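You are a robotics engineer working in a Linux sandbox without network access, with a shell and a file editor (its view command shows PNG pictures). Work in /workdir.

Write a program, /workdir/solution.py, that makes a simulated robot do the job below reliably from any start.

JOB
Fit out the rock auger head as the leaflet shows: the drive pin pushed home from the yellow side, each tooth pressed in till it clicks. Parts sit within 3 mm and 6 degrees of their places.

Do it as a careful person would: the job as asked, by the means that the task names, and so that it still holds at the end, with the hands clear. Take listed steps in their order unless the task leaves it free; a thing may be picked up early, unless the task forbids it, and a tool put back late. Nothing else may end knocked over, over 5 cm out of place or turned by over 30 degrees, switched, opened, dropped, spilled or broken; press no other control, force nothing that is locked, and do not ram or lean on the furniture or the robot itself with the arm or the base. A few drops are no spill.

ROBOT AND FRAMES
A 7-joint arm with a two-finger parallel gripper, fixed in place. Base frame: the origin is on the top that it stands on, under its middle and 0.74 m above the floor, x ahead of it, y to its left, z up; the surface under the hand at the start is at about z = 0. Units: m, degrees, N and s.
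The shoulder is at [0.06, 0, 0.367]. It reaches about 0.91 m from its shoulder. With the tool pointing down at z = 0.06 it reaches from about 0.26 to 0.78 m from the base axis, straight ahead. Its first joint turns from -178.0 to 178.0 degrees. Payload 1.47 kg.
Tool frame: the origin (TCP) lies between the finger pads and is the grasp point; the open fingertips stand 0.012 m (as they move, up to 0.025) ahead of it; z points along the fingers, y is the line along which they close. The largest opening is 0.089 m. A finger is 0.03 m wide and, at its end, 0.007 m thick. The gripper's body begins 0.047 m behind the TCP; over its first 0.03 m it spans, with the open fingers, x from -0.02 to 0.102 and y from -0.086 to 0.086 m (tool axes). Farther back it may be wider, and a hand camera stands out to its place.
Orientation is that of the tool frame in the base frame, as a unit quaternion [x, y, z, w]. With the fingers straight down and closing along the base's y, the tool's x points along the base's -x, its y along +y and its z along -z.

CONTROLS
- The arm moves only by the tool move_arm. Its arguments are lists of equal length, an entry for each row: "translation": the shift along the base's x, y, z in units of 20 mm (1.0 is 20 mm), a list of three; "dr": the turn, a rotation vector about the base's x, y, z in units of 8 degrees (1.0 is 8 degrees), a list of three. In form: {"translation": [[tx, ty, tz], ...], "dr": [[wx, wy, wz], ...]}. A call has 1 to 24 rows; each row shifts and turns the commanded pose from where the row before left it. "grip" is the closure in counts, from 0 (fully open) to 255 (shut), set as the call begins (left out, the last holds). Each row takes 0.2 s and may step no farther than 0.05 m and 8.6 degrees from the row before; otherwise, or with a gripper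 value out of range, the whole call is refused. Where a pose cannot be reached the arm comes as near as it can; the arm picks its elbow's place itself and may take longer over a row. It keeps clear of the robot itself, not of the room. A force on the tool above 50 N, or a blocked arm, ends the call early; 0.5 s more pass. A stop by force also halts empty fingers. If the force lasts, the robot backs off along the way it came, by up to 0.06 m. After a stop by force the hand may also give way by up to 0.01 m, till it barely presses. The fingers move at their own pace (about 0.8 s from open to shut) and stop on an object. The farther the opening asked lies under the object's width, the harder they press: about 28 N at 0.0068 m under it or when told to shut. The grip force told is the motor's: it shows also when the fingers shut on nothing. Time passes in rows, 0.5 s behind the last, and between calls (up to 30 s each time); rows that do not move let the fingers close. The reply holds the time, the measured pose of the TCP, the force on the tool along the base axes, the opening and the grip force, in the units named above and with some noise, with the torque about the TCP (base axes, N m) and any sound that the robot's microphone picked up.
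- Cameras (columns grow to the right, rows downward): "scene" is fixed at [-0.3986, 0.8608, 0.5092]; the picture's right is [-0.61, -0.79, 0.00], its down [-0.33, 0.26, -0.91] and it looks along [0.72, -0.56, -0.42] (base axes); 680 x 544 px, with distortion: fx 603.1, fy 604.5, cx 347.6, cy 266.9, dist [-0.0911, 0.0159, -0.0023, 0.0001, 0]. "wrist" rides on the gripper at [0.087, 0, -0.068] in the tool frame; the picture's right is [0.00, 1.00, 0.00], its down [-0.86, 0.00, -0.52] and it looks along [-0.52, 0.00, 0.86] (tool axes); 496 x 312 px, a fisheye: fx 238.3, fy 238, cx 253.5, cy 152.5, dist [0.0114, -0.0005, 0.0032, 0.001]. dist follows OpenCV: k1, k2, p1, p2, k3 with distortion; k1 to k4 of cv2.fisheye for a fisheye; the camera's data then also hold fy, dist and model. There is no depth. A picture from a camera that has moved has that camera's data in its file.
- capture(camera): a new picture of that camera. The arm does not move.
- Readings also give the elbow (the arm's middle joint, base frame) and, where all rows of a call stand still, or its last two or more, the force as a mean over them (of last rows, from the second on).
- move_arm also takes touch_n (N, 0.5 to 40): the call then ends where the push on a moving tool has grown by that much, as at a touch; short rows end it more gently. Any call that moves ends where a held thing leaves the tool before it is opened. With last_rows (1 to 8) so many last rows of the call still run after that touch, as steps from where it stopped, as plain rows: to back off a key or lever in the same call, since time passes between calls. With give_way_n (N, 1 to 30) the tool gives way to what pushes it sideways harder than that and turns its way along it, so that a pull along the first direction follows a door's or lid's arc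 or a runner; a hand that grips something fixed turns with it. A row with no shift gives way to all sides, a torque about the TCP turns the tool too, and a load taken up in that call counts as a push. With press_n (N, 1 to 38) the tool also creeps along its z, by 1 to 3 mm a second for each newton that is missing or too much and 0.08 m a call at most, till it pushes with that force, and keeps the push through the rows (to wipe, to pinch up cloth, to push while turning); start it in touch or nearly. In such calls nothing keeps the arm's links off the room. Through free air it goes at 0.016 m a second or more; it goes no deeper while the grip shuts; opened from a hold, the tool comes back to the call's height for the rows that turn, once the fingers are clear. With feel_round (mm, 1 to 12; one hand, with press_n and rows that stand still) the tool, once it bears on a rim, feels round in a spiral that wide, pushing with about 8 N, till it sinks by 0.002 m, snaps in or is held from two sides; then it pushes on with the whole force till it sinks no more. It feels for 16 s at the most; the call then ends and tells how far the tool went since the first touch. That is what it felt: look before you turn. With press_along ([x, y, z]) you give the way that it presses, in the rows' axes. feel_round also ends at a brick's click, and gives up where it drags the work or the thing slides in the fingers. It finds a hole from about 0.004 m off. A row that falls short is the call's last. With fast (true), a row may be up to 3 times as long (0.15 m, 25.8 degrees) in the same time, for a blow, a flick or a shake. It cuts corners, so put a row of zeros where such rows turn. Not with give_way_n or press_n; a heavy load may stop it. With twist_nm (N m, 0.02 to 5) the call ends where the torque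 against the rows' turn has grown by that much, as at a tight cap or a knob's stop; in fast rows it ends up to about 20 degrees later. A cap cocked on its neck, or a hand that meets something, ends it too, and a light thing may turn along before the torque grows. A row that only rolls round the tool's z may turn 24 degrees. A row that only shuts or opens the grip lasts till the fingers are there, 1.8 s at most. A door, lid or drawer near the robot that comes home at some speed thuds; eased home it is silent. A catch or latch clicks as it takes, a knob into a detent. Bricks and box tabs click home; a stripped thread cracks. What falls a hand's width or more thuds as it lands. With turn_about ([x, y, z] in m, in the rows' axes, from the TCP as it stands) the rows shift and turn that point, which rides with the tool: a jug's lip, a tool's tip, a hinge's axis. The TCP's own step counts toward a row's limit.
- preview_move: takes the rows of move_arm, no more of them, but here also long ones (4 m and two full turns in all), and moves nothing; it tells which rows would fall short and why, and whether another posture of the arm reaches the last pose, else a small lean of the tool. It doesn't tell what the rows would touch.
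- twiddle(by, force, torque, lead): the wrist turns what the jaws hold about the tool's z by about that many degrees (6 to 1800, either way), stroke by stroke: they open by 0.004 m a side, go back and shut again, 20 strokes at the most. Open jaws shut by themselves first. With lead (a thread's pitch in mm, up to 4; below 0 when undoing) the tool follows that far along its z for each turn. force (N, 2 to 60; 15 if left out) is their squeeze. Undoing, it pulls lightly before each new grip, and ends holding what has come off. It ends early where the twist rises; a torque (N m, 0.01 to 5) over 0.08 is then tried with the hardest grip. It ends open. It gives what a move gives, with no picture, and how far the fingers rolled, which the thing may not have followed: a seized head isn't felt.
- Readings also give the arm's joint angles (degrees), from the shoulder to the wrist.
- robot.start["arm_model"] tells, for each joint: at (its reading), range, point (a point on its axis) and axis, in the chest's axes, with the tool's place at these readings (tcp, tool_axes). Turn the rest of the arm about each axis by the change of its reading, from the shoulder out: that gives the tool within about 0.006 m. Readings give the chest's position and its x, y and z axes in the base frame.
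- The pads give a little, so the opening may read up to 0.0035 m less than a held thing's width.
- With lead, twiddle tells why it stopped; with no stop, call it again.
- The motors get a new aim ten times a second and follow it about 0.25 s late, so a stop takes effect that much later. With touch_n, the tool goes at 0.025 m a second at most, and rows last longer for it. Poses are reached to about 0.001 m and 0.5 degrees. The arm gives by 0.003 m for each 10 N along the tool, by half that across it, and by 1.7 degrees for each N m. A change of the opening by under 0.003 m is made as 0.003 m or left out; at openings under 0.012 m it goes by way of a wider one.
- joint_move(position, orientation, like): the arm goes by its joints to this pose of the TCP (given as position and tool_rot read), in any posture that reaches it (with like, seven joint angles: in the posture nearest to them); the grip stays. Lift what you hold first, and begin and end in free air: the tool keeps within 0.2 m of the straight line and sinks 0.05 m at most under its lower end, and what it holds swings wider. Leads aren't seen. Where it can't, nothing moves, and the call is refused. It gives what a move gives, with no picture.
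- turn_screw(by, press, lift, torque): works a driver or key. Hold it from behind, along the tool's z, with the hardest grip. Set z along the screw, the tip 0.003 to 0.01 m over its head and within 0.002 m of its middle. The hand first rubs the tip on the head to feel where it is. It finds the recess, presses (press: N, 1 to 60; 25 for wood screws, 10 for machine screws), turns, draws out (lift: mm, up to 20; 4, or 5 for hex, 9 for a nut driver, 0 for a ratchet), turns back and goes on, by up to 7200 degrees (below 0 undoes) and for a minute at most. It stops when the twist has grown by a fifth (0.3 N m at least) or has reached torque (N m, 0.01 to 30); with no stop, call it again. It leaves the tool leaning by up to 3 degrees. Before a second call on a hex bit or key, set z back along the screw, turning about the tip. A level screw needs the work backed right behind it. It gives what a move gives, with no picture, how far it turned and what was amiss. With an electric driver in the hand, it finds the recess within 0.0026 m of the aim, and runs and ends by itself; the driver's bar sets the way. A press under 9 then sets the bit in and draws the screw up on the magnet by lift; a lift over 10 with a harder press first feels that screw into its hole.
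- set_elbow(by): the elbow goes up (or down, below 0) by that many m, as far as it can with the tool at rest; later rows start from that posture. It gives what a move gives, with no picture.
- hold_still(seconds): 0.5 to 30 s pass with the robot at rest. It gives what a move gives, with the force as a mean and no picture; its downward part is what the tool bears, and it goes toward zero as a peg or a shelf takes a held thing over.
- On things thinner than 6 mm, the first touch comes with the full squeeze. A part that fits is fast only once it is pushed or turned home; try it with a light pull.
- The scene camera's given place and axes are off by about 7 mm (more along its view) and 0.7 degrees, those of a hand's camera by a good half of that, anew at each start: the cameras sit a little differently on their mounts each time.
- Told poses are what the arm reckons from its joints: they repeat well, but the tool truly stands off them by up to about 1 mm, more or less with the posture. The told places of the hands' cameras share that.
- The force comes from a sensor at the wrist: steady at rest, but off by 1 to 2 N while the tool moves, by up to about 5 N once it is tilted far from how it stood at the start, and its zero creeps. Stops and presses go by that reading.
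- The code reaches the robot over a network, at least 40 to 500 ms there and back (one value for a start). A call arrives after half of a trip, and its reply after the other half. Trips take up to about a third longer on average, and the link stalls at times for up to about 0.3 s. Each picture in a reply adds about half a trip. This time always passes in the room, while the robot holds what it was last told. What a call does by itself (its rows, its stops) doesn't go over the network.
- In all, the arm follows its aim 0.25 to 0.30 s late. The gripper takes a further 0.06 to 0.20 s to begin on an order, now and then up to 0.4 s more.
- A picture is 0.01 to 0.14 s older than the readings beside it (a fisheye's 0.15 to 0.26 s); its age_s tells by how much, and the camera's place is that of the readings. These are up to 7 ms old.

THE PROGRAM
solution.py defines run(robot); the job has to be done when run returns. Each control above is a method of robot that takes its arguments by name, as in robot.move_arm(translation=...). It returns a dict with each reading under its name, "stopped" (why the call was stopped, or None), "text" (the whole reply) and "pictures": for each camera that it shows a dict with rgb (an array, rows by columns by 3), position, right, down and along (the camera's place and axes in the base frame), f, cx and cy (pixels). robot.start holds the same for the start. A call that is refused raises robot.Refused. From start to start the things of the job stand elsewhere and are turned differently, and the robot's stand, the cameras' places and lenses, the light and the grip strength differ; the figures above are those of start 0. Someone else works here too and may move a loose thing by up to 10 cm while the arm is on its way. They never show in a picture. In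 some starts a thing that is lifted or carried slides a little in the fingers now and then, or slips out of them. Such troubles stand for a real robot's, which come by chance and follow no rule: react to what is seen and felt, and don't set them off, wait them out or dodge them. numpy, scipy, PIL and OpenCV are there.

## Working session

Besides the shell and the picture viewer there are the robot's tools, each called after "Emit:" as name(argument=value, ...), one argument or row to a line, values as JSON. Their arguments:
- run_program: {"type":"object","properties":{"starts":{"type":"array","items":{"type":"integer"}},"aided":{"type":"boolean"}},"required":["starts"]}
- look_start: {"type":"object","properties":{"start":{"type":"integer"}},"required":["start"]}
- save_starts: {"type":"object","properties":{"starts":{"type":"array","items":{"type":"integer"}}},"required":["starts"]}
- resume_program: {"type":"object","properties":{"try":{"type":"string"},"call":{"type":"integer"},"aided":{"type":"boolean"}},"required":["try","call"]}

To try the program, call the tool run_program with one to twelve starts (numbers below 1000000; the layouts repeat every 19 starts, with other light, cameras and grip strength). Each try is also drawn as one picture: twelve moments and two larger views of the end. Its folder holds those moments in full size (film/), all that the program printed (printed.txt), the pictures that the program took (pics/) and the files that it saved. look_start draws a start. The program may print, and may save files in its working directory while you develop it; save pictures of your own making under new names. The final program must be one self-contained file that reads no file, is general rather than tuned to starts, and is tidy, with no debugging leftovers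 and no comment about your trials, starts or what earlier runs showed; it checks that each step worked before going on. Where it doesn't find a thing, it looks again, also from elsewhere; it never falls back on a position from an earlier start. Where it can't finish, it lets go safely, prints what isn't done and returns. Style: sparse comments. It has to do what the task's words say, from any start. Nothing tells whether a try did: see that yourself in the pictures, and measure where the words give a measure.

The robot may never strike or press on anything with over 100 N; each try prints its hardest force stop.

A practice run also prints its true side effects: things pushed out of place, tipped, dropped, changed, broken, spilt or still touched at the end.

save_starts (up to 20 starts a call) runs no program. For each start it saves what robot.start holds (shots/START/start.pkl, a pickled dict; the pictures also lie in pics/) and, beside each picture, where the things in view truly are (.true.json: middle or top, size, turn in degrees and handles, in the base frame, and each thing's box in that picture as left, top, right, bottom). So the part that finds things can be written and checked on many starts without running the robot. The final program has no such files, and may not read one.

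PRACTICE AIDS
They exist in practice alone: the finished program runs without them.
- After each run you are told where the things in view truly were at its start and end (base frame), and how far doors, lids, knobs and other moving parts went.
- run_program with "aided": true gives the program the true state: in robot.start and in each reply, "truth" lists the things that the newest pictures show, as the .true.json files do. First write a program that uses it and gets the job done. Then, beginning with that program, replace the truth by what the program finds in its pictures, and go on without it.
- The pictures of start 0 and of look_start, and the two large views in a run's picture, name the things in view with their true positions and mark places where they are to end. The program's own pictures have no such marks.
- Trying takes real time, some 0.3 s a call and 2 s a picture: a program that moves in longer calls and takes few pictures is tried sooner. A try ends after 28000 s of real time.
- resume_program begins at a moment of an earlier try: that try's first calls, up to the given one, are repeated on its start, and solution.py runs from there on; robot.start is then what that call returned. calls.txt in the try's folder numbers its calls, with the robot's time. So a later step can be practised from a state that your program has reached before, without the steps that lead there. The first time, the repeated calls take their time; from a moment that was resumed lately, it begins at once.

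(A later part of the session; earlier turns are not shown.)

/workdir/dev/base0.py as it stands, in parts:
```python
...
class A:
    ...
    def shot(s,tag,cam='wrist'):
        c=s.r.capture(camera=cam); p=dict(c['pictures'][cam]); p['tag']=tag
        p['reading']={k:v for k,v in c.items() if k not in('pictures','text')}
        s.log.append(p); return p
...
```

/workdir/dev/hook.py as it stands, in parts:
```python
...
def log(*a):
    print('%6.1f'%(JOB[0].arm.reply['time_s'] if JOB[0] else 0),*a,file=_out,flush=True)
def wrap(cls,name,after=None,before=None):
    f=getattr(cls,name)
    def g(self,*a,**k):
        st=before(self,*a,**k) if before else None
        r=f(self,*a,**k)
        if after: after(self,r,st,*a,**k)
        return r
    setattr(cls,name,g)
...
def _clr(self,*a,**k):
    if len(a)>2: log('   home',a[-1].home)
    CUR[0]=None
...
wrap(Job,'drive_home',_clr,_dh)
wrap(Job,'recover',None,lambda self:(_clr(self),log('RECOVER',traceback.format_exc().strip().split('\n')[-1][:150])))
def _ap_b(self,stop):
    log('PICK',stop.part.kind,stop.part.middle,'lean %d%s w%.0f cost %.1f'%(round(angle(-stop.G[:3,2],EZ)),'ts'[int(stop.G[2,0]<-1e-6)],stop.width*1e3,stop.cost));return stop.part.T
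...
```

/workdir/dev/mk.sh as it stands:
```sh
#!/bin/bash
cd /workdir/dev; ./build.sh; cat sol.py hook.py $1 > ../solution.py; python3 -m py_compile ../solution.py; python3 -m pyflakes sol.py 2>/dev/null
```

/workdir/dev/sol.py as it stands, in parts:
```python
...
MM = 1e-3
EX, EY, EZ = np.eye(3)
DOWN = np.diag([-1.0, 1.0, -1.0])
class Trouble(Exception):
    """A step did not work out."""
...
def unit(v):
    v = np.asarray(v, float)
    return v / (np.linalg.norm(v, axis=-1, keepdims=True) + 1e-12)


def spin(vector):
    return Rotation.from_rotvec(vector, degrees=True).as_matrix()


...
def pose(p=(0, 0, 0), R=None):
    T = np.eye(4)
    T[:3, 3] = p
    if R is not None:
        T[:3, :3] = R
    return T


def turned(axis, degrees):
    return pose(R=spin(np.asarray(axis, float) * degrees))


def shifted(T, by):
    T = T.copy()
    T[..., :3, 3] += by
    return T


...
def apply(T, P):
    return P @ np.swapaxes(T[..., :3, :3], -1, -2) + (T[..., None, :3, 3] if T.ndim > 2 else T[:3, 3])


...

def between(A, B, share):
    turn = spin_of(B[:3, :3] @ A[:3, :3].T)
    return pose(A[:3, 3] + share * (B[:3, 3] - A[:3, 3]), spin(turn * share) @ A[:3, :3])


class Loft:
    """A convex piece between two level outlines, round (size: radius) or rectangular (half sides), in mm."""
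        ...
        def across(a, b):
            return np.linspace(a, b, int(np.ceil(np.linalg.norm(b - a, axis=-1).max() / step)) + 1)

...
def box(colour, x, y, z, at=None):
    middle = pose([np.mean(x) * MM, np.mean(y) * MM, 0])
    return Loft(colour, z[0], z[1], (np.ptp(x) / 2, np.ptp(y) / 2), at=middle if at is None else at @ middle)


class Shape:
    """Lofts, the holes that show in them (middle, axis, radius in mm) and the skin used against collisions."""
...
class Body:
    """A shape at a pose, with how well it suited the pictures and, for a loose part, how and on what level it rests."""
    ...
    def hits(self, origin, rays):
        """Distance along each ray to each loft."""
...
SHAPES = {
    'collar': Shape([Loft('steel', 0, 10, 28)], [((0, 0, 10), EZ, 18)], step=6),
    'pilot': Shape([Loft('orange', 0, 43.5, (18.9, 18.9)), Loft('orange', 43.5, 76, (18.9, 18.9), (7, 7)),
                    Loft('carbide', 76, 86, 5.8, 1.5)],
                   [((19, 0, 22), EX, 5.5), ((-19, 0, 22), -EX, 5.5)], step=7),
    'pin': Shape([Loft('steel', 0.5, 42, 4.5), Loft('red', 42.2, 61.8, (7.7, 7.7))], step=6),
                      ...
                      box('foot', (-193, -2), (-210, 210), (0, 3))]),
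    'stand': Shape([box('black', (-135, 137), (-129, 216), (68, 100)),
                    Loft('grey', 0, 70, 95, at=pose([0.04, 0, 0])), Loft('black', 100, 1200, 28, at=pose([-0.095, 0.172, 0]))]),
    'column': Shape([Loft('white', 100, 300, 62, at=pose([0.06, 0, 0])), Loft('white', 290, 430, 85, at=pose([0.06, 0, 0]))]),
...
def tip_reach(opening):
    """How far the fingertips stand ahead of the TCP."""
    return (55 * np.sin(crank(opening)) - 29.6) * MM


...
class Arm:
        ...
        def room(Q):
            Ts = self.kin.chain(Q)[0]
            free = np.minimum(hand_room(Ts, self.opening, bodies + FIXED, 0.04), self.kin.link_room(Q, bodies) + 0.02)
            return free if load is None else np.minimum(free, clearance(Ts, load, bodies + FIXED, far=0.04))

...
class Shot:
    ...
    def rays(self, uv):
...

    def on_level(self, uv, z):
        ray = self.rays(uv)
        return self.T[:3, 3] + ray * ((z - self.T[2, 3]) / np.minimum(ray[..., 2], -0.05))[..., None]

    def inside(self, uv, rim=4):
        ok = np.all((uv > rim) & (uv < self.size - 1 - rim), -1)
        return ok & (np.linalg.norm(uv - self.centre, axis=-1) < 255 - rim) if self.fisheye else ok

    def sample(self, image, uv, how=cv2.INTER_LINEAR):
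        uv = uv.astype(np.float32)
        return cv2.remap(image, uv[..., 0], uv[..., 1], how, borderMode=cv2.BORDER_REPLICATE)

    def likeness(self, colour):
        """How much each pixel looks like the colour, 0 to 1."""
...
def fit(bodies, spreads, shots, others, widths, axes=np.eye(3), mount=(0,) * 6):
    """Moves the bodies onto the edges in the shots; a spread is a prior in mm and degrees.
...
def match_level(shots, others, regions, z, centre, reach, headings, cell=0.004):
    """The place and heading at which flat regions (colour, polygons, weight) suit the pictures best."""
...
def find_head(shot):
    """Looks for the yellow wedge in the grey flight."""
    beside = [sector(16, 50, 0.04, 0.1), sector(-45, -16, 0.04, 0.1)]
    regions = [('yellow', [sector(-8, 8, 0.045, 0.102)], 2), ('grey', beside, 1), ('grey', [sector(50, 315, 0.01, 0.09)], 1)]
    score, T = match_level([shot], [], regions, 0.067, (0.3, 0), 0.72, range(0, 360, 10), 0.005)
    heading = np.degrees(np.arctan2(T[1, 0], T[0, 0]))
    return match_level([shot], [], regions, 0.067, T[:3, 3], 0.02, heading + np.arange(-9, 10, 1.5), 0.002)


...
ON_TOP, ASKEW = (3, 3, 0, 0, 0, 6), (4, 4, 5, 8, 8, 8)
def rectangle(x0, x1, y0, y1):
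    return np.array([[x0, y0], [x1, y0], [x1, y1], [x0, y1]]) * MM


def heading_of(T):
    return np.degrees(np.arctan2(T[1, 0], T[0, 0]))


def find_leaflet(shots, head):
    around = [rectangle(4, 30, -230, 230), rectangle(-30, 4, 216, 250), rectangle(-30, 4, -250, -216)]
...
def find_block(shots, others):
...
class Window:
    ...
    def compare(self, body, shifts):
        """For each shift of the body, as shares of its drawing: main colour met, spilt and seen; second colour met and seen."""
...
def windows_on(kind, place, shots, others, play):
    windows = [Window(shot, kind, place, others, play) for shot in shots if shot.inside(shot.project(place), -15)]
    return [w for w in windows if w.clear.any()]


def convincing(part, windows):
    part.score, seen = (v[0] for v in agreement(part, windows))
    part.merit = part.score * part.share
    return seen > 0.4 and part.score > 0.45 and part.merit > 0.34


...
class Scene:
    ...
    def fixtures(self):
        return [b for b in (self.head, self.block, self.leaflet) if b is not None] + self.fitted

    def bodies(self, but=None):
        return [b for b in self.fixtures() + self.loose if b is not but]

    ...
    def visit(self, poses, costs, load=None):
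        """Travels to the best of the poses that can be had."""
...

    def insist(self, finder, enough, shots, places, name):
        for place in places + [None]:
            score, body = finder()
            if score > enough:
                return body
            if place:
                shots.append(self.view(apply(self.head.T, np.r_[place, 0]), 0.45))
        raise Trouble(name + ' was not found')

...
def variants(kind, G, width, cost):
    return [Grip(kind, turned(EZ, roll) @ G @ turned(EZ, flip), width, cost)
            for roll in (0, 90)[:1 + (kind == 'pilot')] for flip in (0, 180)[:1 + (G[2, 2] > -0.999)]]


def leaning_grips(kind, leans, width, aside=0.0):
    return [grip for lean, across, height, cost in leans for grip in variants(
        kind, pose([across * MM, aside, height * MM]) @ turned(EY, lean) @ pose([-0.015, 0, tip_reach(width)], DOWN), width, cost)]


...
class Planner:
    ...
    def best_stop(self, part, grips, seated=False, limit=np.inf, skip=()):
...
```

```bash
cd /workdir/dev; awk 'length>125{print FNR": "$0}' sol.py; grep -n "on_level" *.py | grep -v "^sol" | cut -c1-60 | head -3
```

```text
119:             grid = across(end.mean(0) + 0 * end, end) if self.round else across(across(end[0], end[1]), across(end[3], end[2]))
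209:                     Loft('blue', 36, 48.5, 12.6), Loft('blue', 48.5, 66, 12.6, 6.3), Loft('carbide', 66, 74, 5.6, 1)], step=6),
218:                     Loft('grey', 0, 70, 95, at=pose([0.04, 0, 0])), Loft('black', 100, 1200, 28, at=pose([-0.095, 0.172, 0]))]),
219:     'column': Shape([Loft('white', 100, 300, 62, at=pose([0.06, 0, 0])), Loft('white', 290, 430, 85, at=pose([0.06, 0, 0]))]),
469:         """A path in joint space on which hand, load and arm stay clear; a load goes round things rather than high over them."""
753:     ok = shot.inside(edges.uv) & (body.hits(shot.T[:3, 3], shot.rays(edges.uv + 0.5 * edges.normal)).min(0) > distance - 0.009)
880:     regions = [('white', [rectangle(-25, -2, -205, 205)], 2), ('white', [rectangle(-25, -2, y, y + 30) for y in (-208, 178)], 1),
882:     score, T = match_level(shots, [head], regions, 0.005, apply(head.T, -0.18 * EX), 0.14, heading_of(head.T) + np.arange(-30, 31, 2))
934:         self.main, self.second = (shot.sample(shot.likeness(c), uv) * self.clear for c in (self.key, SHAPES[kind].lofts[0].colour))
937:         """For each shift of the body, as shares of its drawing: main colour met, spilt and seen; second colour met and seen."""
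951:         return [shot.sample(cv2.matchTemplate(seen, drawn / np.float32(main.sum() + 1), cv2.TM_CCORR), uv)[0] for seen, drawn in pairs]
956:     met, spilt, seen, second_met, second_seen = np.sum([w.compare(body, shifts) for w in windows] + [np.zeros((5, len(shifts)))], 0)
1039:             fit([part], [spread], [w.shot for w in windows], others, (3, 2, 1.5) if spread is ON_TOP else (7, 5, 4, 3, 2, 1.5))
1124:                 X = apply(T, np.array([[x, y, 0] for x in np.arange(0.05, 0.25, 0.01) for y in np.arange(-0.25, 0.25, 0.01)]))
1137:             self.visit(np.array([pose(over, spin(EZ * (outward + 180 - roll + t)) @ DOWN) for t in turns]), np.abs(turns) / 15)
1146:         self.leaflet = self.insist(lambda: find_leaflet(shots, head), 0.4, shots, [(-0.18, 0.15), (-0.18, -0.15)], 'the leaflet')
1151:         self.block = self.insist(lambda: find_block(shots, self.fixtures()), 0.55, shots, [(0, 0.25), (0.25, 0), (0, -0.25)], 'the block')
1252:         if part.count > 12 and convincing(part, windows_on(part.kind, part.middle + 0.012 * seat.axis, shots, self.bodies(seat), 0.015)):
1265:          'pilot': [(0, 15, 21, 0), (15, 15, 18, 0.2), (23, 13, 20, 0.3), (30, 12, 15, 0.4), (45, 8, 12, 0.7), (60, 0, 10, 1)],
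1274: LAYS = {'collar': [(0, 0, 0, 0)], 'pilot': [(0, 0, 0, 0), (90, 0, 0, 1), (90, 90, 0, 1)], 'pin': [(86, 0, 0, 0), (86, 0, 25, 1)],
1275:         'sleeve': [(0, 0, 0, 0), (79, 0, 0, 1), (79, 0, 18, 1.4), (79, 0, 35, 2)], 'tooth': [(93, 0, 0, 0), (93, 0, -25, 1.5)]}
1295:         kind, pose([across * MM, aside, height * MM]) @ turned(EY, lean) @ pose([-0.015, 0, tip_reach(width)], DOWN), width, cost)]
1352:     """One end of a carry: the part there, the grip G and tool pose T, the opening, and the ways out when empty and loaded."""
1438:             for way in ([0.06 * unit(axis - T[:3, 2])], [-0.06 * T[:3, 2]], [0.06 * axis], [0.01 * axis, 0.01 * axis + 0.05 * EZ]):
1491:                 strokes.append((0.2 * abs(np.linalg.norm(part.middle + stroke - 0.06 * EX) - 0.5) - room[-1], len(strokes), stroke))
1508:             stops = [(self.best_stop(Body(seat.kind, shifted(seat.T, short * seat.axis)), [grip], True, 3.5), seat) for seat in seats]
```

```bash
cd /workdir/src; python3 - <<'EOF'
import glob
R=[
("""            grid = across(end.mean(0) + 0 * end, end) if self.round else across(across(end[0], end[1]), across(end[3], end[2]))
            points.append(grid[1:-1].reshape(-1, 3))""",
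"""            bounds = (end.mean(0) + 0 * end, end) if self.round else (across(end[0], end[1]), across(end[3], end[2]))
            points.append(across(*bounds)[1:-1].reshape(-1, 3))"""),
("""Loft('blue', 48.5, 66, 12.6, 6.3), Loft('carbide', 66, 74, 5.6, 1)], step=6),""","""Loft('blue', 48.5, 66, 12.6, 6.3),
                    Loft('carbide', 66, 74, 5.6, 1)], step=6),"""),
("""    'stand': Shape([box('black', (-135, 137), (-129, 216), (68, 100)),
                    Loft('grey', 0, 70, 95, at=pose([0.04, 0, 0])), Loft('black',""","""    'stand': Shape([box('black', (-135, 137), (-129, 216), (68, 100)), Loft('grey', 0, 70, 95, at=pose([0.04, 0, 0])),
                    Loft('black',"""),
("""at=pose([0.06, 0, 0])), Loft('white', 290,""","""at=pose([0.06, 0, 0])),
                     Loft('white', 290,"""),
("""stay clear; a load goes round things rather than high over them.""","""stay clear; a load is kept low."""),
("""    ok = shot.inside(edges.uv) & (body.hits(shot.T[:3, 3], shot.rays(edges.uv + 0.5 * edges.normal)).min(0) > distance - 0.009)
""","""    ok = shot.inside(edges.uv)
    ok &= body.hits(shot.T[:3, 3], shot.rays(edges.uv + 0.5 * edges.normal)).min(0) > distance - 0.009
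"""),
("""    regions = [('white', [rectangle(-25, -2, -205, 205)], 2), ('white', [rectangle(-25, -2, y, y + 30) for y in (-208, 178)], 1),
""","""    ends = [rectangle(-25, -2, y, y + 30) for y in (-208, 178)]
    regions = [('white', [rectangle(-25, -2, -205, 205)], 2), ('white', ends, 1),
"""),
("""    score, T = match_level(shots, [head], regions, 0.005, apply(head.T, -0.18 * EX), 0.14, heading_of(head.T) + np.arange(-30, 31, 2))
""","""    headings = heading_of(head.T) + np.arange(-30, 31, 2)
    score, T = match_level(shots, [head], regions, 0.005, apply(head.T, -0.18 * EX), 0.14, headings)
"""),
("""        self.main, self.second = (shot.sample(shot.likeness(c), uv) * self.clear for c in (self.key, SHAPES[kind].lofts[0].colour))
""","""        colours = (self.key, SHAPES[kind].lofts[0].colour)
        self.main, self.second = (shot.sample(shot.likeness(c), uv) * self.clear for c in colours)
"""),
("For each shift of the body, as shares of its drawing: main colour met, spilt and seen; second colour met and seen.","For each shift, as shares of the drawing: main colour met, spilt and seen; second colour met and seen."),
("""        return [shot.sample(cv2.matchTemplate(seen, drawn / np.float32(main.sum() + 1), cv2.TM_CCORR), uv)[0] for seen, drawn in pairs]
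""","""        area = np.float32(main.sum() + 1)
        return [shot.sample(cv2.matchTemplate(seen, drawn / area, cv2.TM_CCORR), uv)[0] for seen, drawn in pairs]
"""),
("""    met, spilt, seen, second_met, second_seen = np.sum([w.compare(body, shifts) for w in windows] + [np.zeros((5, len(shifts)))], 0)
""","""    shares = [w.compare(body, shifts) for w in windows] + [np.zeros((5, len(shifts)))]
    met, spilt, seen, second_met, second_seen = np.sum(shares, 0)
"""),
("""            fit([part], [spread], [w.shot for w in windows], others, (3, 2, 1.5) if spread is ON_TOP else (7, 5, 4, 3, 2, 1.5))
""","""            widths = (3, 2, 1.5) if spread is ON_TOP else (7, 5, 4, 3, 2, 1.5)
            fit([part], [spread], [w.shot for w in windows], others, widths)
"""),
("""                X = apply(T, np.array([[x, y, 0] for x in np.arange(0.05, 0.25, 0.01) for y in np.arange(-0.25, 0.25, 0.01)]))
""","""                X = apply(T, np.array(list(itertools.product(range(5, 25), range(-25, 25), [0]))) / 100)
"""),
("""            self.visit(np.array([pose(over, spin(EZ * (outward + 180 - roll + t)) @ DOWN) for t in turns]), np.abs(turns) / 15)
""","""            poses = [pose(over, spin(EZ * (outward + 180 - roll + t)) @ DOWN) for t in turns]
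            self.visit(np.array(poses), np.abs(turns) / 15)
"""),
("""self.insist(lambda: find_leaflet(shots, head), 0.4, shots, [(-0.18, 0.15), (-0.18, -0.15)], 'the leaflet')""","""self.insist('leaflet', lambda: find_leaflet(shots, head), 0.4, shots, [(-0.18, 0.15), (-0.18, -0.15)])"""),
("""self.insist(lambda: find_block(shots, self.fixtures()), 0.55, shots, [(0, 0.25), (0.25, 0), (0, -0.25)], 'the block')""","""self.insist('block', lambda: find_block(shots, self.fixtures()), 0.55, shots,
                                 [(0, 0.25), (0.25, 0), (0, -0.25)])"""),
("""    def insist(self, finder, enough, shots, places, name):
""","""    def insist(self, name, finder, enough, shots, places):
        \"\"\"Runs a finder, adding pictures of further places by the head till its score is enough.\"\"\"
"""),
("raise Trouble(name + ' was not found')","raise Trouble('the %s was not found' % name)"),
("""        if part.count > 12 and convincing(part, windows_on(part.kind, part.middle + 0.012 * seat.axis, shots, self.bodies(seat), 0.015)):
""","""        windows = windows_on(part.kind, part.middle + 0.012 * seat.axis, shots, self.bodies(seat), 0.015)
        if part.count > 12 and convincing(part, windows):
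"""),
("""(30, 12, 15, 0.4), (45, 8, 12, 0.7),""","""(30, 12, 15, 0.4),
                   (45, 8, 12, 0.7),"""),
(""" (90, 90, 0, 1)], 'pin': [(86, 0, 0, 0), (86, 0, 25, 1)],
        'sleeve': [(0, 0, 0, 0), (79, 0, 0, 1), (79, 0, 18, 1.4), (79, 0, 35, 2)], 'tooth': [(93, 0, 0, 0), (93, 0, -25, 1.5)]}""",
""" (90, 90, 0, 1)],
        'pin': [(86, 0, 0, 0), (86, 0, 25, 1)], 'sleeve': [(0, 0, 0, 0), (79, 0, 0, 1), (79, 0, 18, 1.4), (79, 0, 35, 2)],
        'tooth': [(93, 0, 0, 0), (93, 0, -25, 1.5)]}"""),
("""    return [grip for lean, across, height, cost in leans for grip in variants(
        kind, pose([across * MM, aside, height * MM]) @ turned(EY, lean) @ pose([-0.015, 0, tip_reach(width)], DOWN), width, cost)]
""","""    corner = pose([-0.015, 0, tip_reach(width)], DOWN)
    return [grip for lean, across, height, cost in leans
            for grip in variants(kind, pose([across * MM, aside, height * MM]) @ turned(EY, lean) @ corner, width, cost)]
"""),
("One end of a carry: the part there, the grip G and tool pose T, the opening, and the ways out when empty and loaded.","One end of a carry: the part there, the grip G, the tool pose T, the opening, the ways out empty and loaded."),
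("""            for way in ([0.06 * unit(axis - T[:3, 2])], [-0.06 * T[:3, 2]], [0.06 * axis], [0.01 * axis, 0.01 * axis + 0.05 * EZ]):
""","""            back = -T[:3, 2]
            for way in ([0.06 * unit(axis + back)], [0.06 * back], [0.06 * axis], [0.01 * axis, 0.01 * axis + 0.05 * EZ]):
"""),
("""                strokes.append((0.2 * abs(np.linalg.norm(part.middle + stroke - 0.06 * EX) - 0.5) - room[-1], len(strokes), stroke))
""","""                stretch = abs(np.linalg.norm(part.middle + stroke - 0.06 * EX) - 0.5)
                strokes.append((0.2 * stretch - room[-1], len(strokes), stroke))
"""),
("""            stops = [(self.best_stop(Body(seat.kind, shifted(seat.T, short * seat.axis)), [grip], True, 3.5), seat) for seat in seats]
""","""            stops = [(self.best_stop(Body(seat.kind, shifted(seat.T, short * seat.axis)), [grip], True, 3.5), seat)
                     for seat in seats]
"""),
("""    def on_level(self, uv, z):
        ray = self.rays(uv)
        return self.T[:3, 3] + ray * ((z - self.T[2, 3]) / np.minimum(ray[..., 2], -0.05))[..., None]

""",""),
("""    score, T = match_level([shot], [], regions, 0.067, (0.3, 0), 0.72, range(0, 360, 10), 0.005)
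    heading = np.degrees(np.arctan2(T[1, 0], T[0, 0]))
    return match_level([shot], [], regions, 0.067, T[:3, 3], 0.02, heading + np.arange(-9, 10, 1.5), 0.002)""",
"""    T = match_level([shot], [], regions, 0.067, (0.3, 0), 0.72, range(0, 360, 10), 0.005)[1]
    return match_level([shot], [], regions, 0.067, T[:3, 3], 0.02, heading_of(T) + np.arange(-9, 10, 1.5), 0.002)"""),
("""def heading_of(T):
    return np.degrees(np.arctan2(T[1, 0], T[0, 0]))


""",""),
("""def between(A, B, share):""","""def heading_of(T):
    return np.degrees(np.arctan2(T[1, 0], T[0, 0]))


def between(A, B, share):"""),
]
F={f:open(f).read() for f in glob.glob('p?_*.py')}
for a,b in R:
    hit=[f for f in F if a in F[f]]
    assert len(hit)==1 and F[hit[0]].count(a)==1,(a,hit)
    F[hit[0]]=F[hit[0]].replace(a,b)
for f in F: open(f,'w').write(F[f])
EOF
cd ../dev; python3 - <<'EOF'
s=open('hook.py').read()
s=s.replace("""wrap(Job,'recover',None,lambda self:(_clr(self),log('RECOVER',traceback.format_exc().strip().split('\\n')[-1][:150])))""",
"""wrap(Job,'recover',None,lambda self:_clr(self))
_p=print
def print(*a,**k):
    _p(*a,**k)
    if not k and a and a[0]=='Setback:': log('RECOVER',str(a[1])[:100],'' if isinstance(a[1],Trouble) else 'CRASH '+traceback.format_exc())""")
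open('hook.py','w').write(s)
EOF
./mk.sh; awk 'length>125{print FNR": "length}' sol.py; python3 t_stand.py | head -5; python3 t_inh.py | grep mean | cut -c1-70; cp sol.py ../solution.py; cp -r ../src ../tmp/src_v4; grep -n "pickle\|open(\|truth\|log(" ../solution.py
```

```text
collar 9 None 0 [-1.3 -0.9 -0.8 -0.5 -0.2]
empty sleeve 54 None 54 
empty tooth 54 None 54 
final collar 9 None 5 [-1.3 -1.1 -0.7 -0.3 -0.3]
final pilot 9 None 0 [-0.1  0.1  0.1  0.2  0.7]
collar 52 mean [ 0.1   0.12  0.03 -6.52] sd [ 0.58  0.46  0.42 34.47] 
pilot 55 mean [ 0.48  0.07 -0.27  0.28] sd [0.65 0.48 0.35 0.62] | pri
pin 57 mean [-0.01  0.02 -0.09  0.22] sd [1.09 0.62 0.96 1.89] | prior
sleeve 179 mean [ 0.46 -0.    0.05  0.39] sd [0.69 0.49 0.62 0.84] | p
tooth 204 mean [ 0.21  0.01 -0.71  0.2 ] sd [0.93 0.53 0.72 0.88] | pr
```

```bash
cd /workdir; ls; wc solution.py; cmp solution.py dev/sol.py && echo same; python -c "import ast;ast.parse(open('solution.py').read())"; grep -n "truth\|open(\|np.load\|imwrite" solution.py | head
```

```text
__pycache__
dev
pics
runs
shots
solution.py
src
start0
tmp
 1886 12161 95555 solution.py
same
```

```bash
cd /workdir; sed -n 1,420p solution.py
```

```text
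"""Fits out the rock auger head: collar, pilot point, drive pin, four sleeves, four teeth."""
import contextlib
import functools
import itertools

import cv2
import numpy as np
from scipy.spatial.transform import Rotation

MM = 1e-3
EX, EY, EZ = np.eye(3)
DOWN = np.diag([-1.0, 1.0, -1.0])


class Trouble(Exception):
    """A step did not work out."""


class Stuck(Exception):
    """The job cannot go on."""


# ---------------------------------------------------------------- geometry

def unit(v):
    v = np.asarray(v, float)
    return v / (np.linalg.norm(v, axis=-1, keepdims=True) + 1e-12)


def spin(vector):
    return Rotation.from_rotvec(vector, degrees=True).as_matrix()


def spin_of(R):
    return Rotation.from_matrix(R).as_rotvec(degrees=True)


def angle(a, b):
    return np.degrees(np.arccos(np.clip(np.dot(unit(a), unit(b)), -1, 1)))


def swing(a, b):
    """The least rotation that takes direction a to b."""
    return spin(unit(np.cross(a, b)) * angle(a, b))


def pose(p=(0, 0, 0), R=None):
    T = np.eye(4)
    T[:3, 3] = p
    if R is not None:
        T[:3, :3] = R
    return T


def turned(axis, degrees):
    return pose(R=spin(np.asarray(axis, float) * degrees))


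def shifted(T, by):
    T = T.copy()
    T[..., :3, 3] += by
    return T


def inv(T):
    return np.linalg.inv(T)


def apply(T, P):
    return P @ np.swapaxes(T[..., :3, :3], -1, -2) + (T[..., None, :3, 3] if T.ndim > 2 else T[:3, 3])


def apart(A, B):
    return np.linalg.norm(A[:3, 3] - B[:3, 3]), np.linalg.norm(spin_of(A[:3, :3] @ B[:3, :3].T))


def heading_of(T):
    return np.degrees(np.arctan2(T[1, 0], T[0, 0]))


def between(A, B, share):
    turn = spin_of(B[:3, :3] @ A[:3, :3].T)
    return pose(A[:3, 3] + share * (B[:3, 3] - A[:3, 3]), spin(turn * share) @ A[:3, :3])


class Loft:
    """A convex piece between two level outlines, round (size: radius) or rectangular (half sides), in mm."""

    def __init__(self, colour, z0, z1, size0, size1=None, at=None):
        self.colour, self.round = colour, np.isscalar(size0)
        self.at = np.eye(4) if at is None else at
        self.z = np.array([z0, z1]) * MM
        self.size = np.array([size0, size0 if size1 is None else size1], float) * MM
        t = np.arange(16) * np.pi / 8
        outline = np.c_[np.cos(t), np.sin(t)] * 1.01 if self.round else np.array([[1, -1], [1, 1], [-1, 1], [-1, -1]])
        low, high = (apply(self.at, np.c_[outline * s, np.full(len(outline), z)]) for s, z in zip(self.size, self.z))
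        sides = unit(np.cross(np.roll(low, -1, 0) - low, high - low))
        self.normals = np.vstack([sides, -self.at[:3, 2], self.at[:3, 2]])
        self.offsets = np.sum(self.normals * np.vstack([low, low[0], high[0]]), 1)
        self.rings = np.array([low, high])
        self.corners = np.vstack([low, high])
        self.middle = self.corners.mean(0)
        self.radius = np.linalg.norm(self.corners - self.middle, axis=1).max()

    def distance(self, P):
        return (self.normals @ P.T - self.offsets[:, None]).max(0)

    def hit(self, origin, rays):
        """How far each ray goes till it meets the piece."""
        slope = self.normals @ rays.T
        t = (self.offsets - self.normals @ origin)[:, None] / np.where(np.abs(slope) < 1e-9, 1e-9, slope)
        enter, leave = np.where(slope < 0, t, -np.inf).max(0), np.where(slope >= 0, t, np.inf).min(0)
        return np.where((enter < leave) & (enter > 0), enter, np.inf)

    def skin(self, step):
        def across(a, b):
            return np.linspace(a, b, int(np.ceil(np.linalg.norm(b - a, axis=-1).max() / step)) + 1)

        low, high = self.rings
        ring = np.concatenate([across(self.rings[:, i - 1], self.rings[:, i])[1:] for i in range(len(low))])
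        points = [across(ring[:, 0], ring[:, 1]).reshape(-1, 3)]
        for end in (low, high):
            bounds = (end.mean(0) + 0 * end, end) if self.round else (across(end[0], end[1]), across(end[3], end[2]))
            points.append(across(*bounds)[1:-1].reshape(-1, 3))
        return np.vstack(points)


def box(colour, x, y, z, at=None):
    middle = pose([np.mean(x) * MM, np.mean(y) * MM, 0])
    return Loft(colour, z[0], z[1], (np.ptp(x) / 2, np.ptp(y) / 2), at=middle if at is None else at @ middle)


class Shape:
    """Lofts, the holes that show in them (middle, axis, radius in mm) and the skin used against collisions."""

    def __init__(self, lofts, holes=(), step=None):
        self.lofts = lofts
        self.holes = [(np.array(c, float) * MM, unit(a), r * MM) for c, a, r in holes]
        self.corners = np.vstack([piece.corners for piece in lofts])
        self.middle = (self.corners.min(0) + self.corners.max(0)) / 2
        self.radius = np.linalg.norm(self.corners - self.middle, axis=1).max()
        self.points = np.vstack([piece.skin(step * MM) for piece in lofts]) if step else None


class Body:
    """A shape at a pose, with how well it suited the pictures and, for a loose part, how and on what level it rests."""
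    share = count = score = merit = floor = 0
    spread = None

    def __init__(self, kind, T, shape=None):
        self.kind, self.T, self.shape = kind, T, shape or SHAPES[kind]

    @property
    def middle(self):
        return apply(self.T, self.shape.middle)

    @property
    def axis(self):
        return self.T[:3, 2]

    def distance(self, P, far):
        """Distance of points from the body, capped at far."""
        out = np.full(len(P), far)
        near = np.flatnonzero(np.sum((P - self.middle) ** 2, 1) < (self.shape.radius + far) ** 2)
        local = apply(inv(self.T), P[near])
        for piece in self.shape.lofts if len(near) else ():
            i = np.flatnonzero(np.sum((local - piece.middle) ** 2, 1) < (piece.radius + far) ** 2)
            if len(i):
                out[near[i]] = np.minimum(out[near[i]], piece.distance(local[i]))
        return out

    def hits(self, origin, rays):
        """Distance along each ray to each loft."""
        origin, rays = apply(inv(self.T), origin), rays @ self.T[:3, :3]
        out = np.full((len(self.shape.lofts), len(rays)), np.inf)
        for k, piece in enumerate(self.shape.lofts):
            to = piece.middle - origin
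            i = np.flatnonzero(to @ to - (rays @ to) ** 2 < piece.radius ** 2)
            if len(i):
                out[k, i] = piece.hit(origin, rays[i])
        return out


# ---------------------------------------------------------------- the things (mm; a part's z points out of its seat)

def pocket(side, top, heading):
    return turned(EZ, side) @ pose(np.array(top) * MM) @ turned(EZ, heading) @ turned(EY, 22)


def flight(side, bearing):
    at = turned(EZ, side + bearing) @ pose(min(62 + 0.205 * bearing, 73) * MM * EZ) @ turned(EY, 90)
    half = 7.5 if bearing < 50 else 5.5
    return Loft('grey', 26, 106.5, (half, 7.5), (half, 29), at)


COUNTS = {'collar': 1, 'pilot': 1, 'pin': 1, 'sleeve': 4, 'tooth': 4}
NAMES = {'collar': 'wear collar', 'pilot': 'pilot point', 'pin': 'drive pin', 'sleeve': 'wear sleeve', 'tooth': 'tooth'}
# The head's x points to its yellow side.
POCKETS = [pocket(side, top, heading) for side in (0, 180)
           for top, heading in (((31.1, -52.9, 119.5), 17.3), ((-19.8, -84.7, 119.5), -23.0))]
WEDGE = np.array([[30, -5.3, 65.3], [106.2, -18.9, 65.0], [106.2, 18.9, 69.1], [30, 5.3, 68.3]]) * MM
LEAFLET_LEAN = turned(EY, -30)

SHAPES = {
    'collar': Shape([Loft('steel', 0, 10, 28)], [((0, 0, 10), EZ, 18)], step=6),
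    'pilot': Shape([Loft('orange', 0, 43.5, (18.9, 18.9)), Loft('orange', 43.5, 76, (18.9, 18.9), (7, 7)),
                    Loft('carbide', 76, 86, 5.8, 1.5)],
                   [((19, 0, 22), EX, 5.5), ((-19, 0, 22), -EX, 5.5)], step=7),
    'pin': Shape([Loft('steel', 0.5, 42, 4.5), Loft('red', 42.2, 61.8, (7.7, 7.7))], step=6),
    'sleeve': Shape([Loft('brass', 0, 28, 11.5), Loft('brass', 28, 37, 17)],
                    [((0, 0, 37), EZ, 8.2), ((0, 0, 0), -EZ, 8.2)], step=6),
    'tooth': Shape([Loft('dark', 0, 26.4, 7.5), Loft('blue', 26.4, 32, 13.8), Loft('blue', 32, 36, 10.2),
                    Loft('blue', 36, 48.5, 12.6), Loft('blue', 48.5, 66, 12.6, 6.3),
                    Loft('carbide', 66, 74, 5.6, 1)], step=6),
    'head': Shape([box('navy', (-70, 70), (-70, 70), (0, 14)), Loft('grey', 0, 92, 28), Loft('grey', 92, 140, (12, 12))]
                  + [Loft('grey', -48, 0, 18.9, at=T) for T in POCKETS]
                  + [flight(side, bearing) for side in (0, 180) for bearing in range(-35, 130, 30)]),
    'block': Shape([Loft('white', 0, 25, (51, 51)), Loft('tab', 0, 4, (51, 67))],
                   [((x, y, 25), EZ, 8.2) for x in (-31, 31) for y in (-31, 31)]),
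    'leaflet': Shape([box('white', (-3, 0), (-210, 210), (0, 305), LEAFLET_LEAN),
                      box('foot', (-193, -2), (-210, 210), (0, 3))]),
    'stand': Shape([box('black', (-135, 137), (-129, 216), (68, 100)), Loft('grey', 0, 70, 95, at=pose([0.04, 0, 0])),
                    Loft('black', 100, 1200, 28, at=pose([-0.095, 0.172, 0]))]),
    'column': Shape([Loft('white', 100, 300, 62, at=pose([0.06, 0, 0])),
                     Loft('white', 290, 430, 85, at=pose([0.06, 0, 0]))]),
}

# ---------------------------------------------------------------- the arm

FULL_OPENING = 0.0888
FIXED = [Body('stand', np.eye(4)), Body('column', np.eye(4))]


def crank(opening):
    return np.arccos((35.47 - (FULL_OPENING - opening) / MM / 2) / 55)


def tip_reach(opening):
    """How far the fingertips stand ahead of the TCP."""
    return (55 * np.sin(crank(opening)) - 29.6) * MM


def bar(a, b, half):
    along = unit(np.subtract(b, a))
    return Loft('black', 0, np.linalg.norm(np.subtract(b, a)), half, at=pose(np.array(a) * MM, swing(EZ, along)))


class Hand:
    """The gripper at one opening: its shape, and skin points with the margin that each needs."""
    made = {}

    @classmethod
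    def at(cls, opening):
        key = round(opening / MM)
        if key not in cls.made:
            cls.made[key] = cls(key * MM)
        return cls.made[key]

    def __init__(self, opening):
        w, e, a = opening / MM / 2, tip_reach(opening) / MM, crank(opening) - np.radians(31.5)
        knee = (35 + 49 * np.cos(a), -91 + 49 * np.sin(a))
        fingers, links = [], []
        for s in (-1, 1):
            fingers += [box('black', (-15, 15), (s * w, s * (w + 7)), (e - 38, e)),
                        box('black', (-9, 9), (s * (w + 7), s * (w + 13.5)), (e - 40, e - 10))]
            joints = [(0, s * (w + 10), e - 46), (0, s * (w + 26), e - 61), (0, s * knee[0], knee[1]), (0, s * 35, -91)]
            links += [box('black', (-16, 16), (s * (w + 2), s * (w + 17)), (e - 70, e - 38))]
            links += [bar(p, q, (8, 7)) for p, q in zip(joints, joints[1:])]
        body = [Loft('white', -85, -47, (32, 56), (21, 54)), Loft('white', -150, -85, (39, 48), (34, 56)),
                Loft('white', -245, -150, 48), box('black', (-58, -30), (-21, 21), (-122, -80)),
                box('black', (74, 108), (-17, 17), (-102, -65)), bar((35, 0, -126), (90, 0, -85), (6, 8))]
        self.shape = Shape(fingers + links)
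        groups = [(fingers, 4.5, 0), (links, 9, 2), (body, 14, 5)]
        skins = [np.vstack([piece.skin(step * MM) for piece in pieces]) for pieces, step, _ in groups]
        self.points = np.vstack(skins)
        self.margins = np.concatenate([np.full(len(p), group[2] * MM) for p, group in zip(skins, groups)])
        self.corners = np.vstack([piece.corners for piece in fingers + links + body])


def clearance(Ts, points, bodies, margins=0.0, far=0.02, table=True):
    """For each pose, the least room between the points and the bodies."""
    P = apply(Ts, points)
    flat = P.reshape(-1, 3)
    room = np.minimum(flat[:, 2], far) if table else np.full(len(flat), far)
    low, high = flat.min(0), flat.max(0)
    for body in bodies:
        if np.linalg.norm(np.clip(body.middle, low, high) - body.middle) < body.shape.radius + far:
            room = np.minimum(room, body.distance(flat, far))
    return (room.reshape(P.shape[:2]) - margins).min(1)


def hand_room(Ts, opening, bodies, far=0.02, table=True):
    hand = Hand.at(opening)
    return clearance(Ts, hand.points, bodies, hand.margins, far, table)


class Kinematics:
    def __init__(self, start):
        model, chest = start['arm_model'], np.array(start['chest position'])
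        self.at, self.limits = np.array(model['at']), np.array(model['range'])
        self.points, self.axes = np.array(model['point']) + chest, unit(model['axis'])
        self.tool = pose(model['tcp'] + chest, Rotation.from_matrix(np.array(model['tool_axes']).T).as_matrix())
        self.cross = [np.cross(np.eye(3), a) for a in self.axes]

    def chain(self, Q):
        """Tool poses, joint points and joint axes for rows of joint angles."""
        turn = np.radians(Q - self.at)
        R, t = np.tile(np.eye(3), (len(Q), 1, 1)), np.zeros((len(Q), 3))
        points, axes = np.zeros((2, len(Q), 7, 3))
        for j, K in enumerate(self.cross):
            points[:, j], axes[:, j] = R @ self.points[j] + t, R @ self.axes[j]
            R = R @ (np.eye(3) + np.sin(turn[:, j, None, None]) * K + (1 - np.cos(turn[:, j, None, None])) * (K @ K))
            t = points[:, j] - R @ self.points[j]
        T = np.tile(np.eye(4), (len(Q), 1, 1))
        T[:, :3, :3], T[:, :3, 3] = R, t
        return T @ self.tool, points, axes

    def seed(self, Ts, elbow):
        wrist = Ts[:, :3, 3] - 0.247 * Ts[:, :3, 2] - self.points[1]
        azimuth = np.degrees(np.arctan2(wrist[:, 1], wrist[:, 0]))
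        out = np.clip(np.hypot(wrist[:, 0], wrist[:, 1]), 0.25, 0.7)
        Q = np.zeros((len(Ts), 7)) + [0, 0, elbow, 0, 0, 50, 0]
        Q[:, 1], Q[:, 3] = 150 * (out - 0.36), 140 - 200 * (out - 0.3)
        Q[:, 0] = azimuth - 0.85 * elbow
        local = np.swapaxes(self.chain(Q)[0][:, :3, :3], 1, 2) @ Ts[:, :3, :3]
        Q[:, 6] = np.degrees(np.arctan2(local[:, 1, 0] - local[:, 0, 1], local[:, 0, 0] + local[:, 1, 1]))
        return Q

    def solve(self, Ts, Q, rounds=20):
        """Joint angles for tool poses, with the third joint kept as it is in Q."""
        Q, free = Q.copy(), [0, 1, 3, 4, 5, 6]
        miss, live = np.zeros(len(Q)), np.arange(len(Q))
        for _ in range(rounds):
            T, points, axes = self.chain(Q[live])
            turn = Rotation.from_matrix(Ts[live, :3, :3] @ np.swapaxes(T[:, :3, :3], 1, 2)).as_rotvec()
            error = np.c_[Ts[live, :3, 3] - T[:, :3, 3], 0.25 * turn]
            miss[live] = np.linalg.norm(error, axis=1)
            J = np.concatenate([np.cross(axes, T[:, None, :3, 3] - points), 0.25 * axes], 2)[:, free]
            step = np.degrees(np.linalg.solve(J @ np.swapaxes(J, 1, 2) + 1e-4 * np.eye(6), J @ error[..., None]))[..., 0]
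            Q[np.ix_(live, free)] += step / np.maximum(1, np.abs(step).max(1, keepdims=True) / 20)
            Q[:, 3] = np.maximum(Q[:, 3], 26)
            live = live[miss[live] > 1e-4]
            if not len(live):
                break
        return Q, miss < 5e-4

    def strain(self, Q):
        """0 for an easy posture, more near limits, the stretched arm, the straight wrist or the stand; inf beyond."""
        gap = np.minimum(Q - self.limits[:, 0], self.limits[:, 1] - Q)
        _, points, axes = self.chain(Q)
        spheres = [(points[:, 3], 0.075), (points[:, 4], 0.06), (points[:, 6], 0.05)]
        spheres += [(points[:, 4] - t * axes[:, 4], 0.05) for t in (0.08, 0.16, 0.24, 0.32)]
        room = np.min([FIXED[0].distance(p, 0.2) - r for p, r in spheres]
                      + [FIXED[1].distance(p, 0.2) - r for p, r in spheres[1:4]], 0)
        slack = np.c_[(gap[:, [0, 1, 2, 4, 5, 6]].min(1) - 8) / 25, (gap[:, 3] - 5) / 12, (Q[:, 3] - 31) / 18,
                      (np.abs(Q[:, 5]) - 6) / 22, (room - 0.005) / 0.04]
        return np.where(slack.min(1) > 0, np.sum((1 - np.minimum(slack, 1)) ** 2, 1) + 0.3 * (Q[:, 5] < 0), np.inf)

    def link_room(self, Q, bodies):
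        _, points, axes = self.chain(Q)
        spheres = [(points[:, 4], 0.075), (points[:, 6], 0.06)]
        spheres += [(points[:, 4] - t * axes[:, 4], 0.055) for t in (0.08, 0.16, 0.24)]
        return np.min([np.minimum(b.distance(p, 0.12), p[:, 2]) - r for p, r in spheres for b in bodies or FIXED[:1]], 0)

    def reach(self, chains, bodies=()):
        """Postures along chains of poses (n, k, 4, 4) and the strain of each chain."""
        best, cost = np.zeros(chains.shape[:2] + (7,)), np.full(len(chains), np.inf)
        for elbow in (0, 35, -35):
            i = np.flatnonzero(cost > 0.4)
            if not len(i):
                break
            Q, path, total = self.seed(chains[i, 0], elbow), [], np.full(len(i), 0.2 * (elbow != 0))
            worst = np.zeros(len(i))
            for k in range(chains.shape[1]):
                last, ok, live = Q, np.zeros(len(i), bool), np.isfinite(total + worst)
                Q = Q.copy()
                if live.any():
                    Q[live], ok[live] = self.solve(chains[i[live], k], Q[live], 12 if k else 24)
                if k:
                    total += np.maximum(np.abs(Q - last).max(1) - 35, 0) / 25
                if ok.any():
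                    worst[ok] = np.maximum(worst[ok], self.strain(Q[ok]))
                    ok[ok] = self.link_room(Q[ok], bodies) > 0
                total[~ok] = np.inf
                path.append(Q)
            better = total + worst < cost[i]
            best[i[better]], cost[i[better]] = np.stack(path, 1)[better], (total + worst)[better]
        return best, cost


class Arm:
    """Moves of the tool. T is its measured pose, aim the pose that it was last sent to, wake its place a moment ago."""

    def __init__(self, robot):
        self.robot, self.kin = robot, Kinematics(robot.start)
        self.clicks = 0
        self.note(robot.start)
        self.aim, self.arrivals, self.wake = self.T, 1, self.T[:3, 3]

    def note(self, reply):
        self.reply = reply
        self.T = pose(reply['position'], Rotation.from_quat(reply['tool_rot']).as_matrix())
        self.q, self.opening = np.array(reply['joint angles']), reply['grip_width']
        self.clicks += any(word in str(reply.get('heard', '')) for word in ('snap', 'click'))

    def rows(self, poses):
        poses = [self.aim] + list(poses)
        return {'translation': [((b[:3, 3] - a[:3, 3]) / 0.02).tolist() for a, b in zip(poses, poses[1:])],
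                'dr': [(spin_of(b[:3, :3] @ a[:3, :3].T) / 8).tolist() for a, b in zip(poses, poses[1:])]}

    def allows(self, poses):
        try:
            return 'fall short' not in self.robot.preview_move(**self.rows(poses))['text']
        except self.robot.Refused:
            return False

    def send(self, poses, **options):
        """One call of rows; tells whether the tool got there. The scatter of arrivals is averaged out of the aim."""
        self.note(self.robot.move_arm(**self.rows(poses + poses[-1:]), **options))
        shift, turn = apart(self.T, poses[-1])
```

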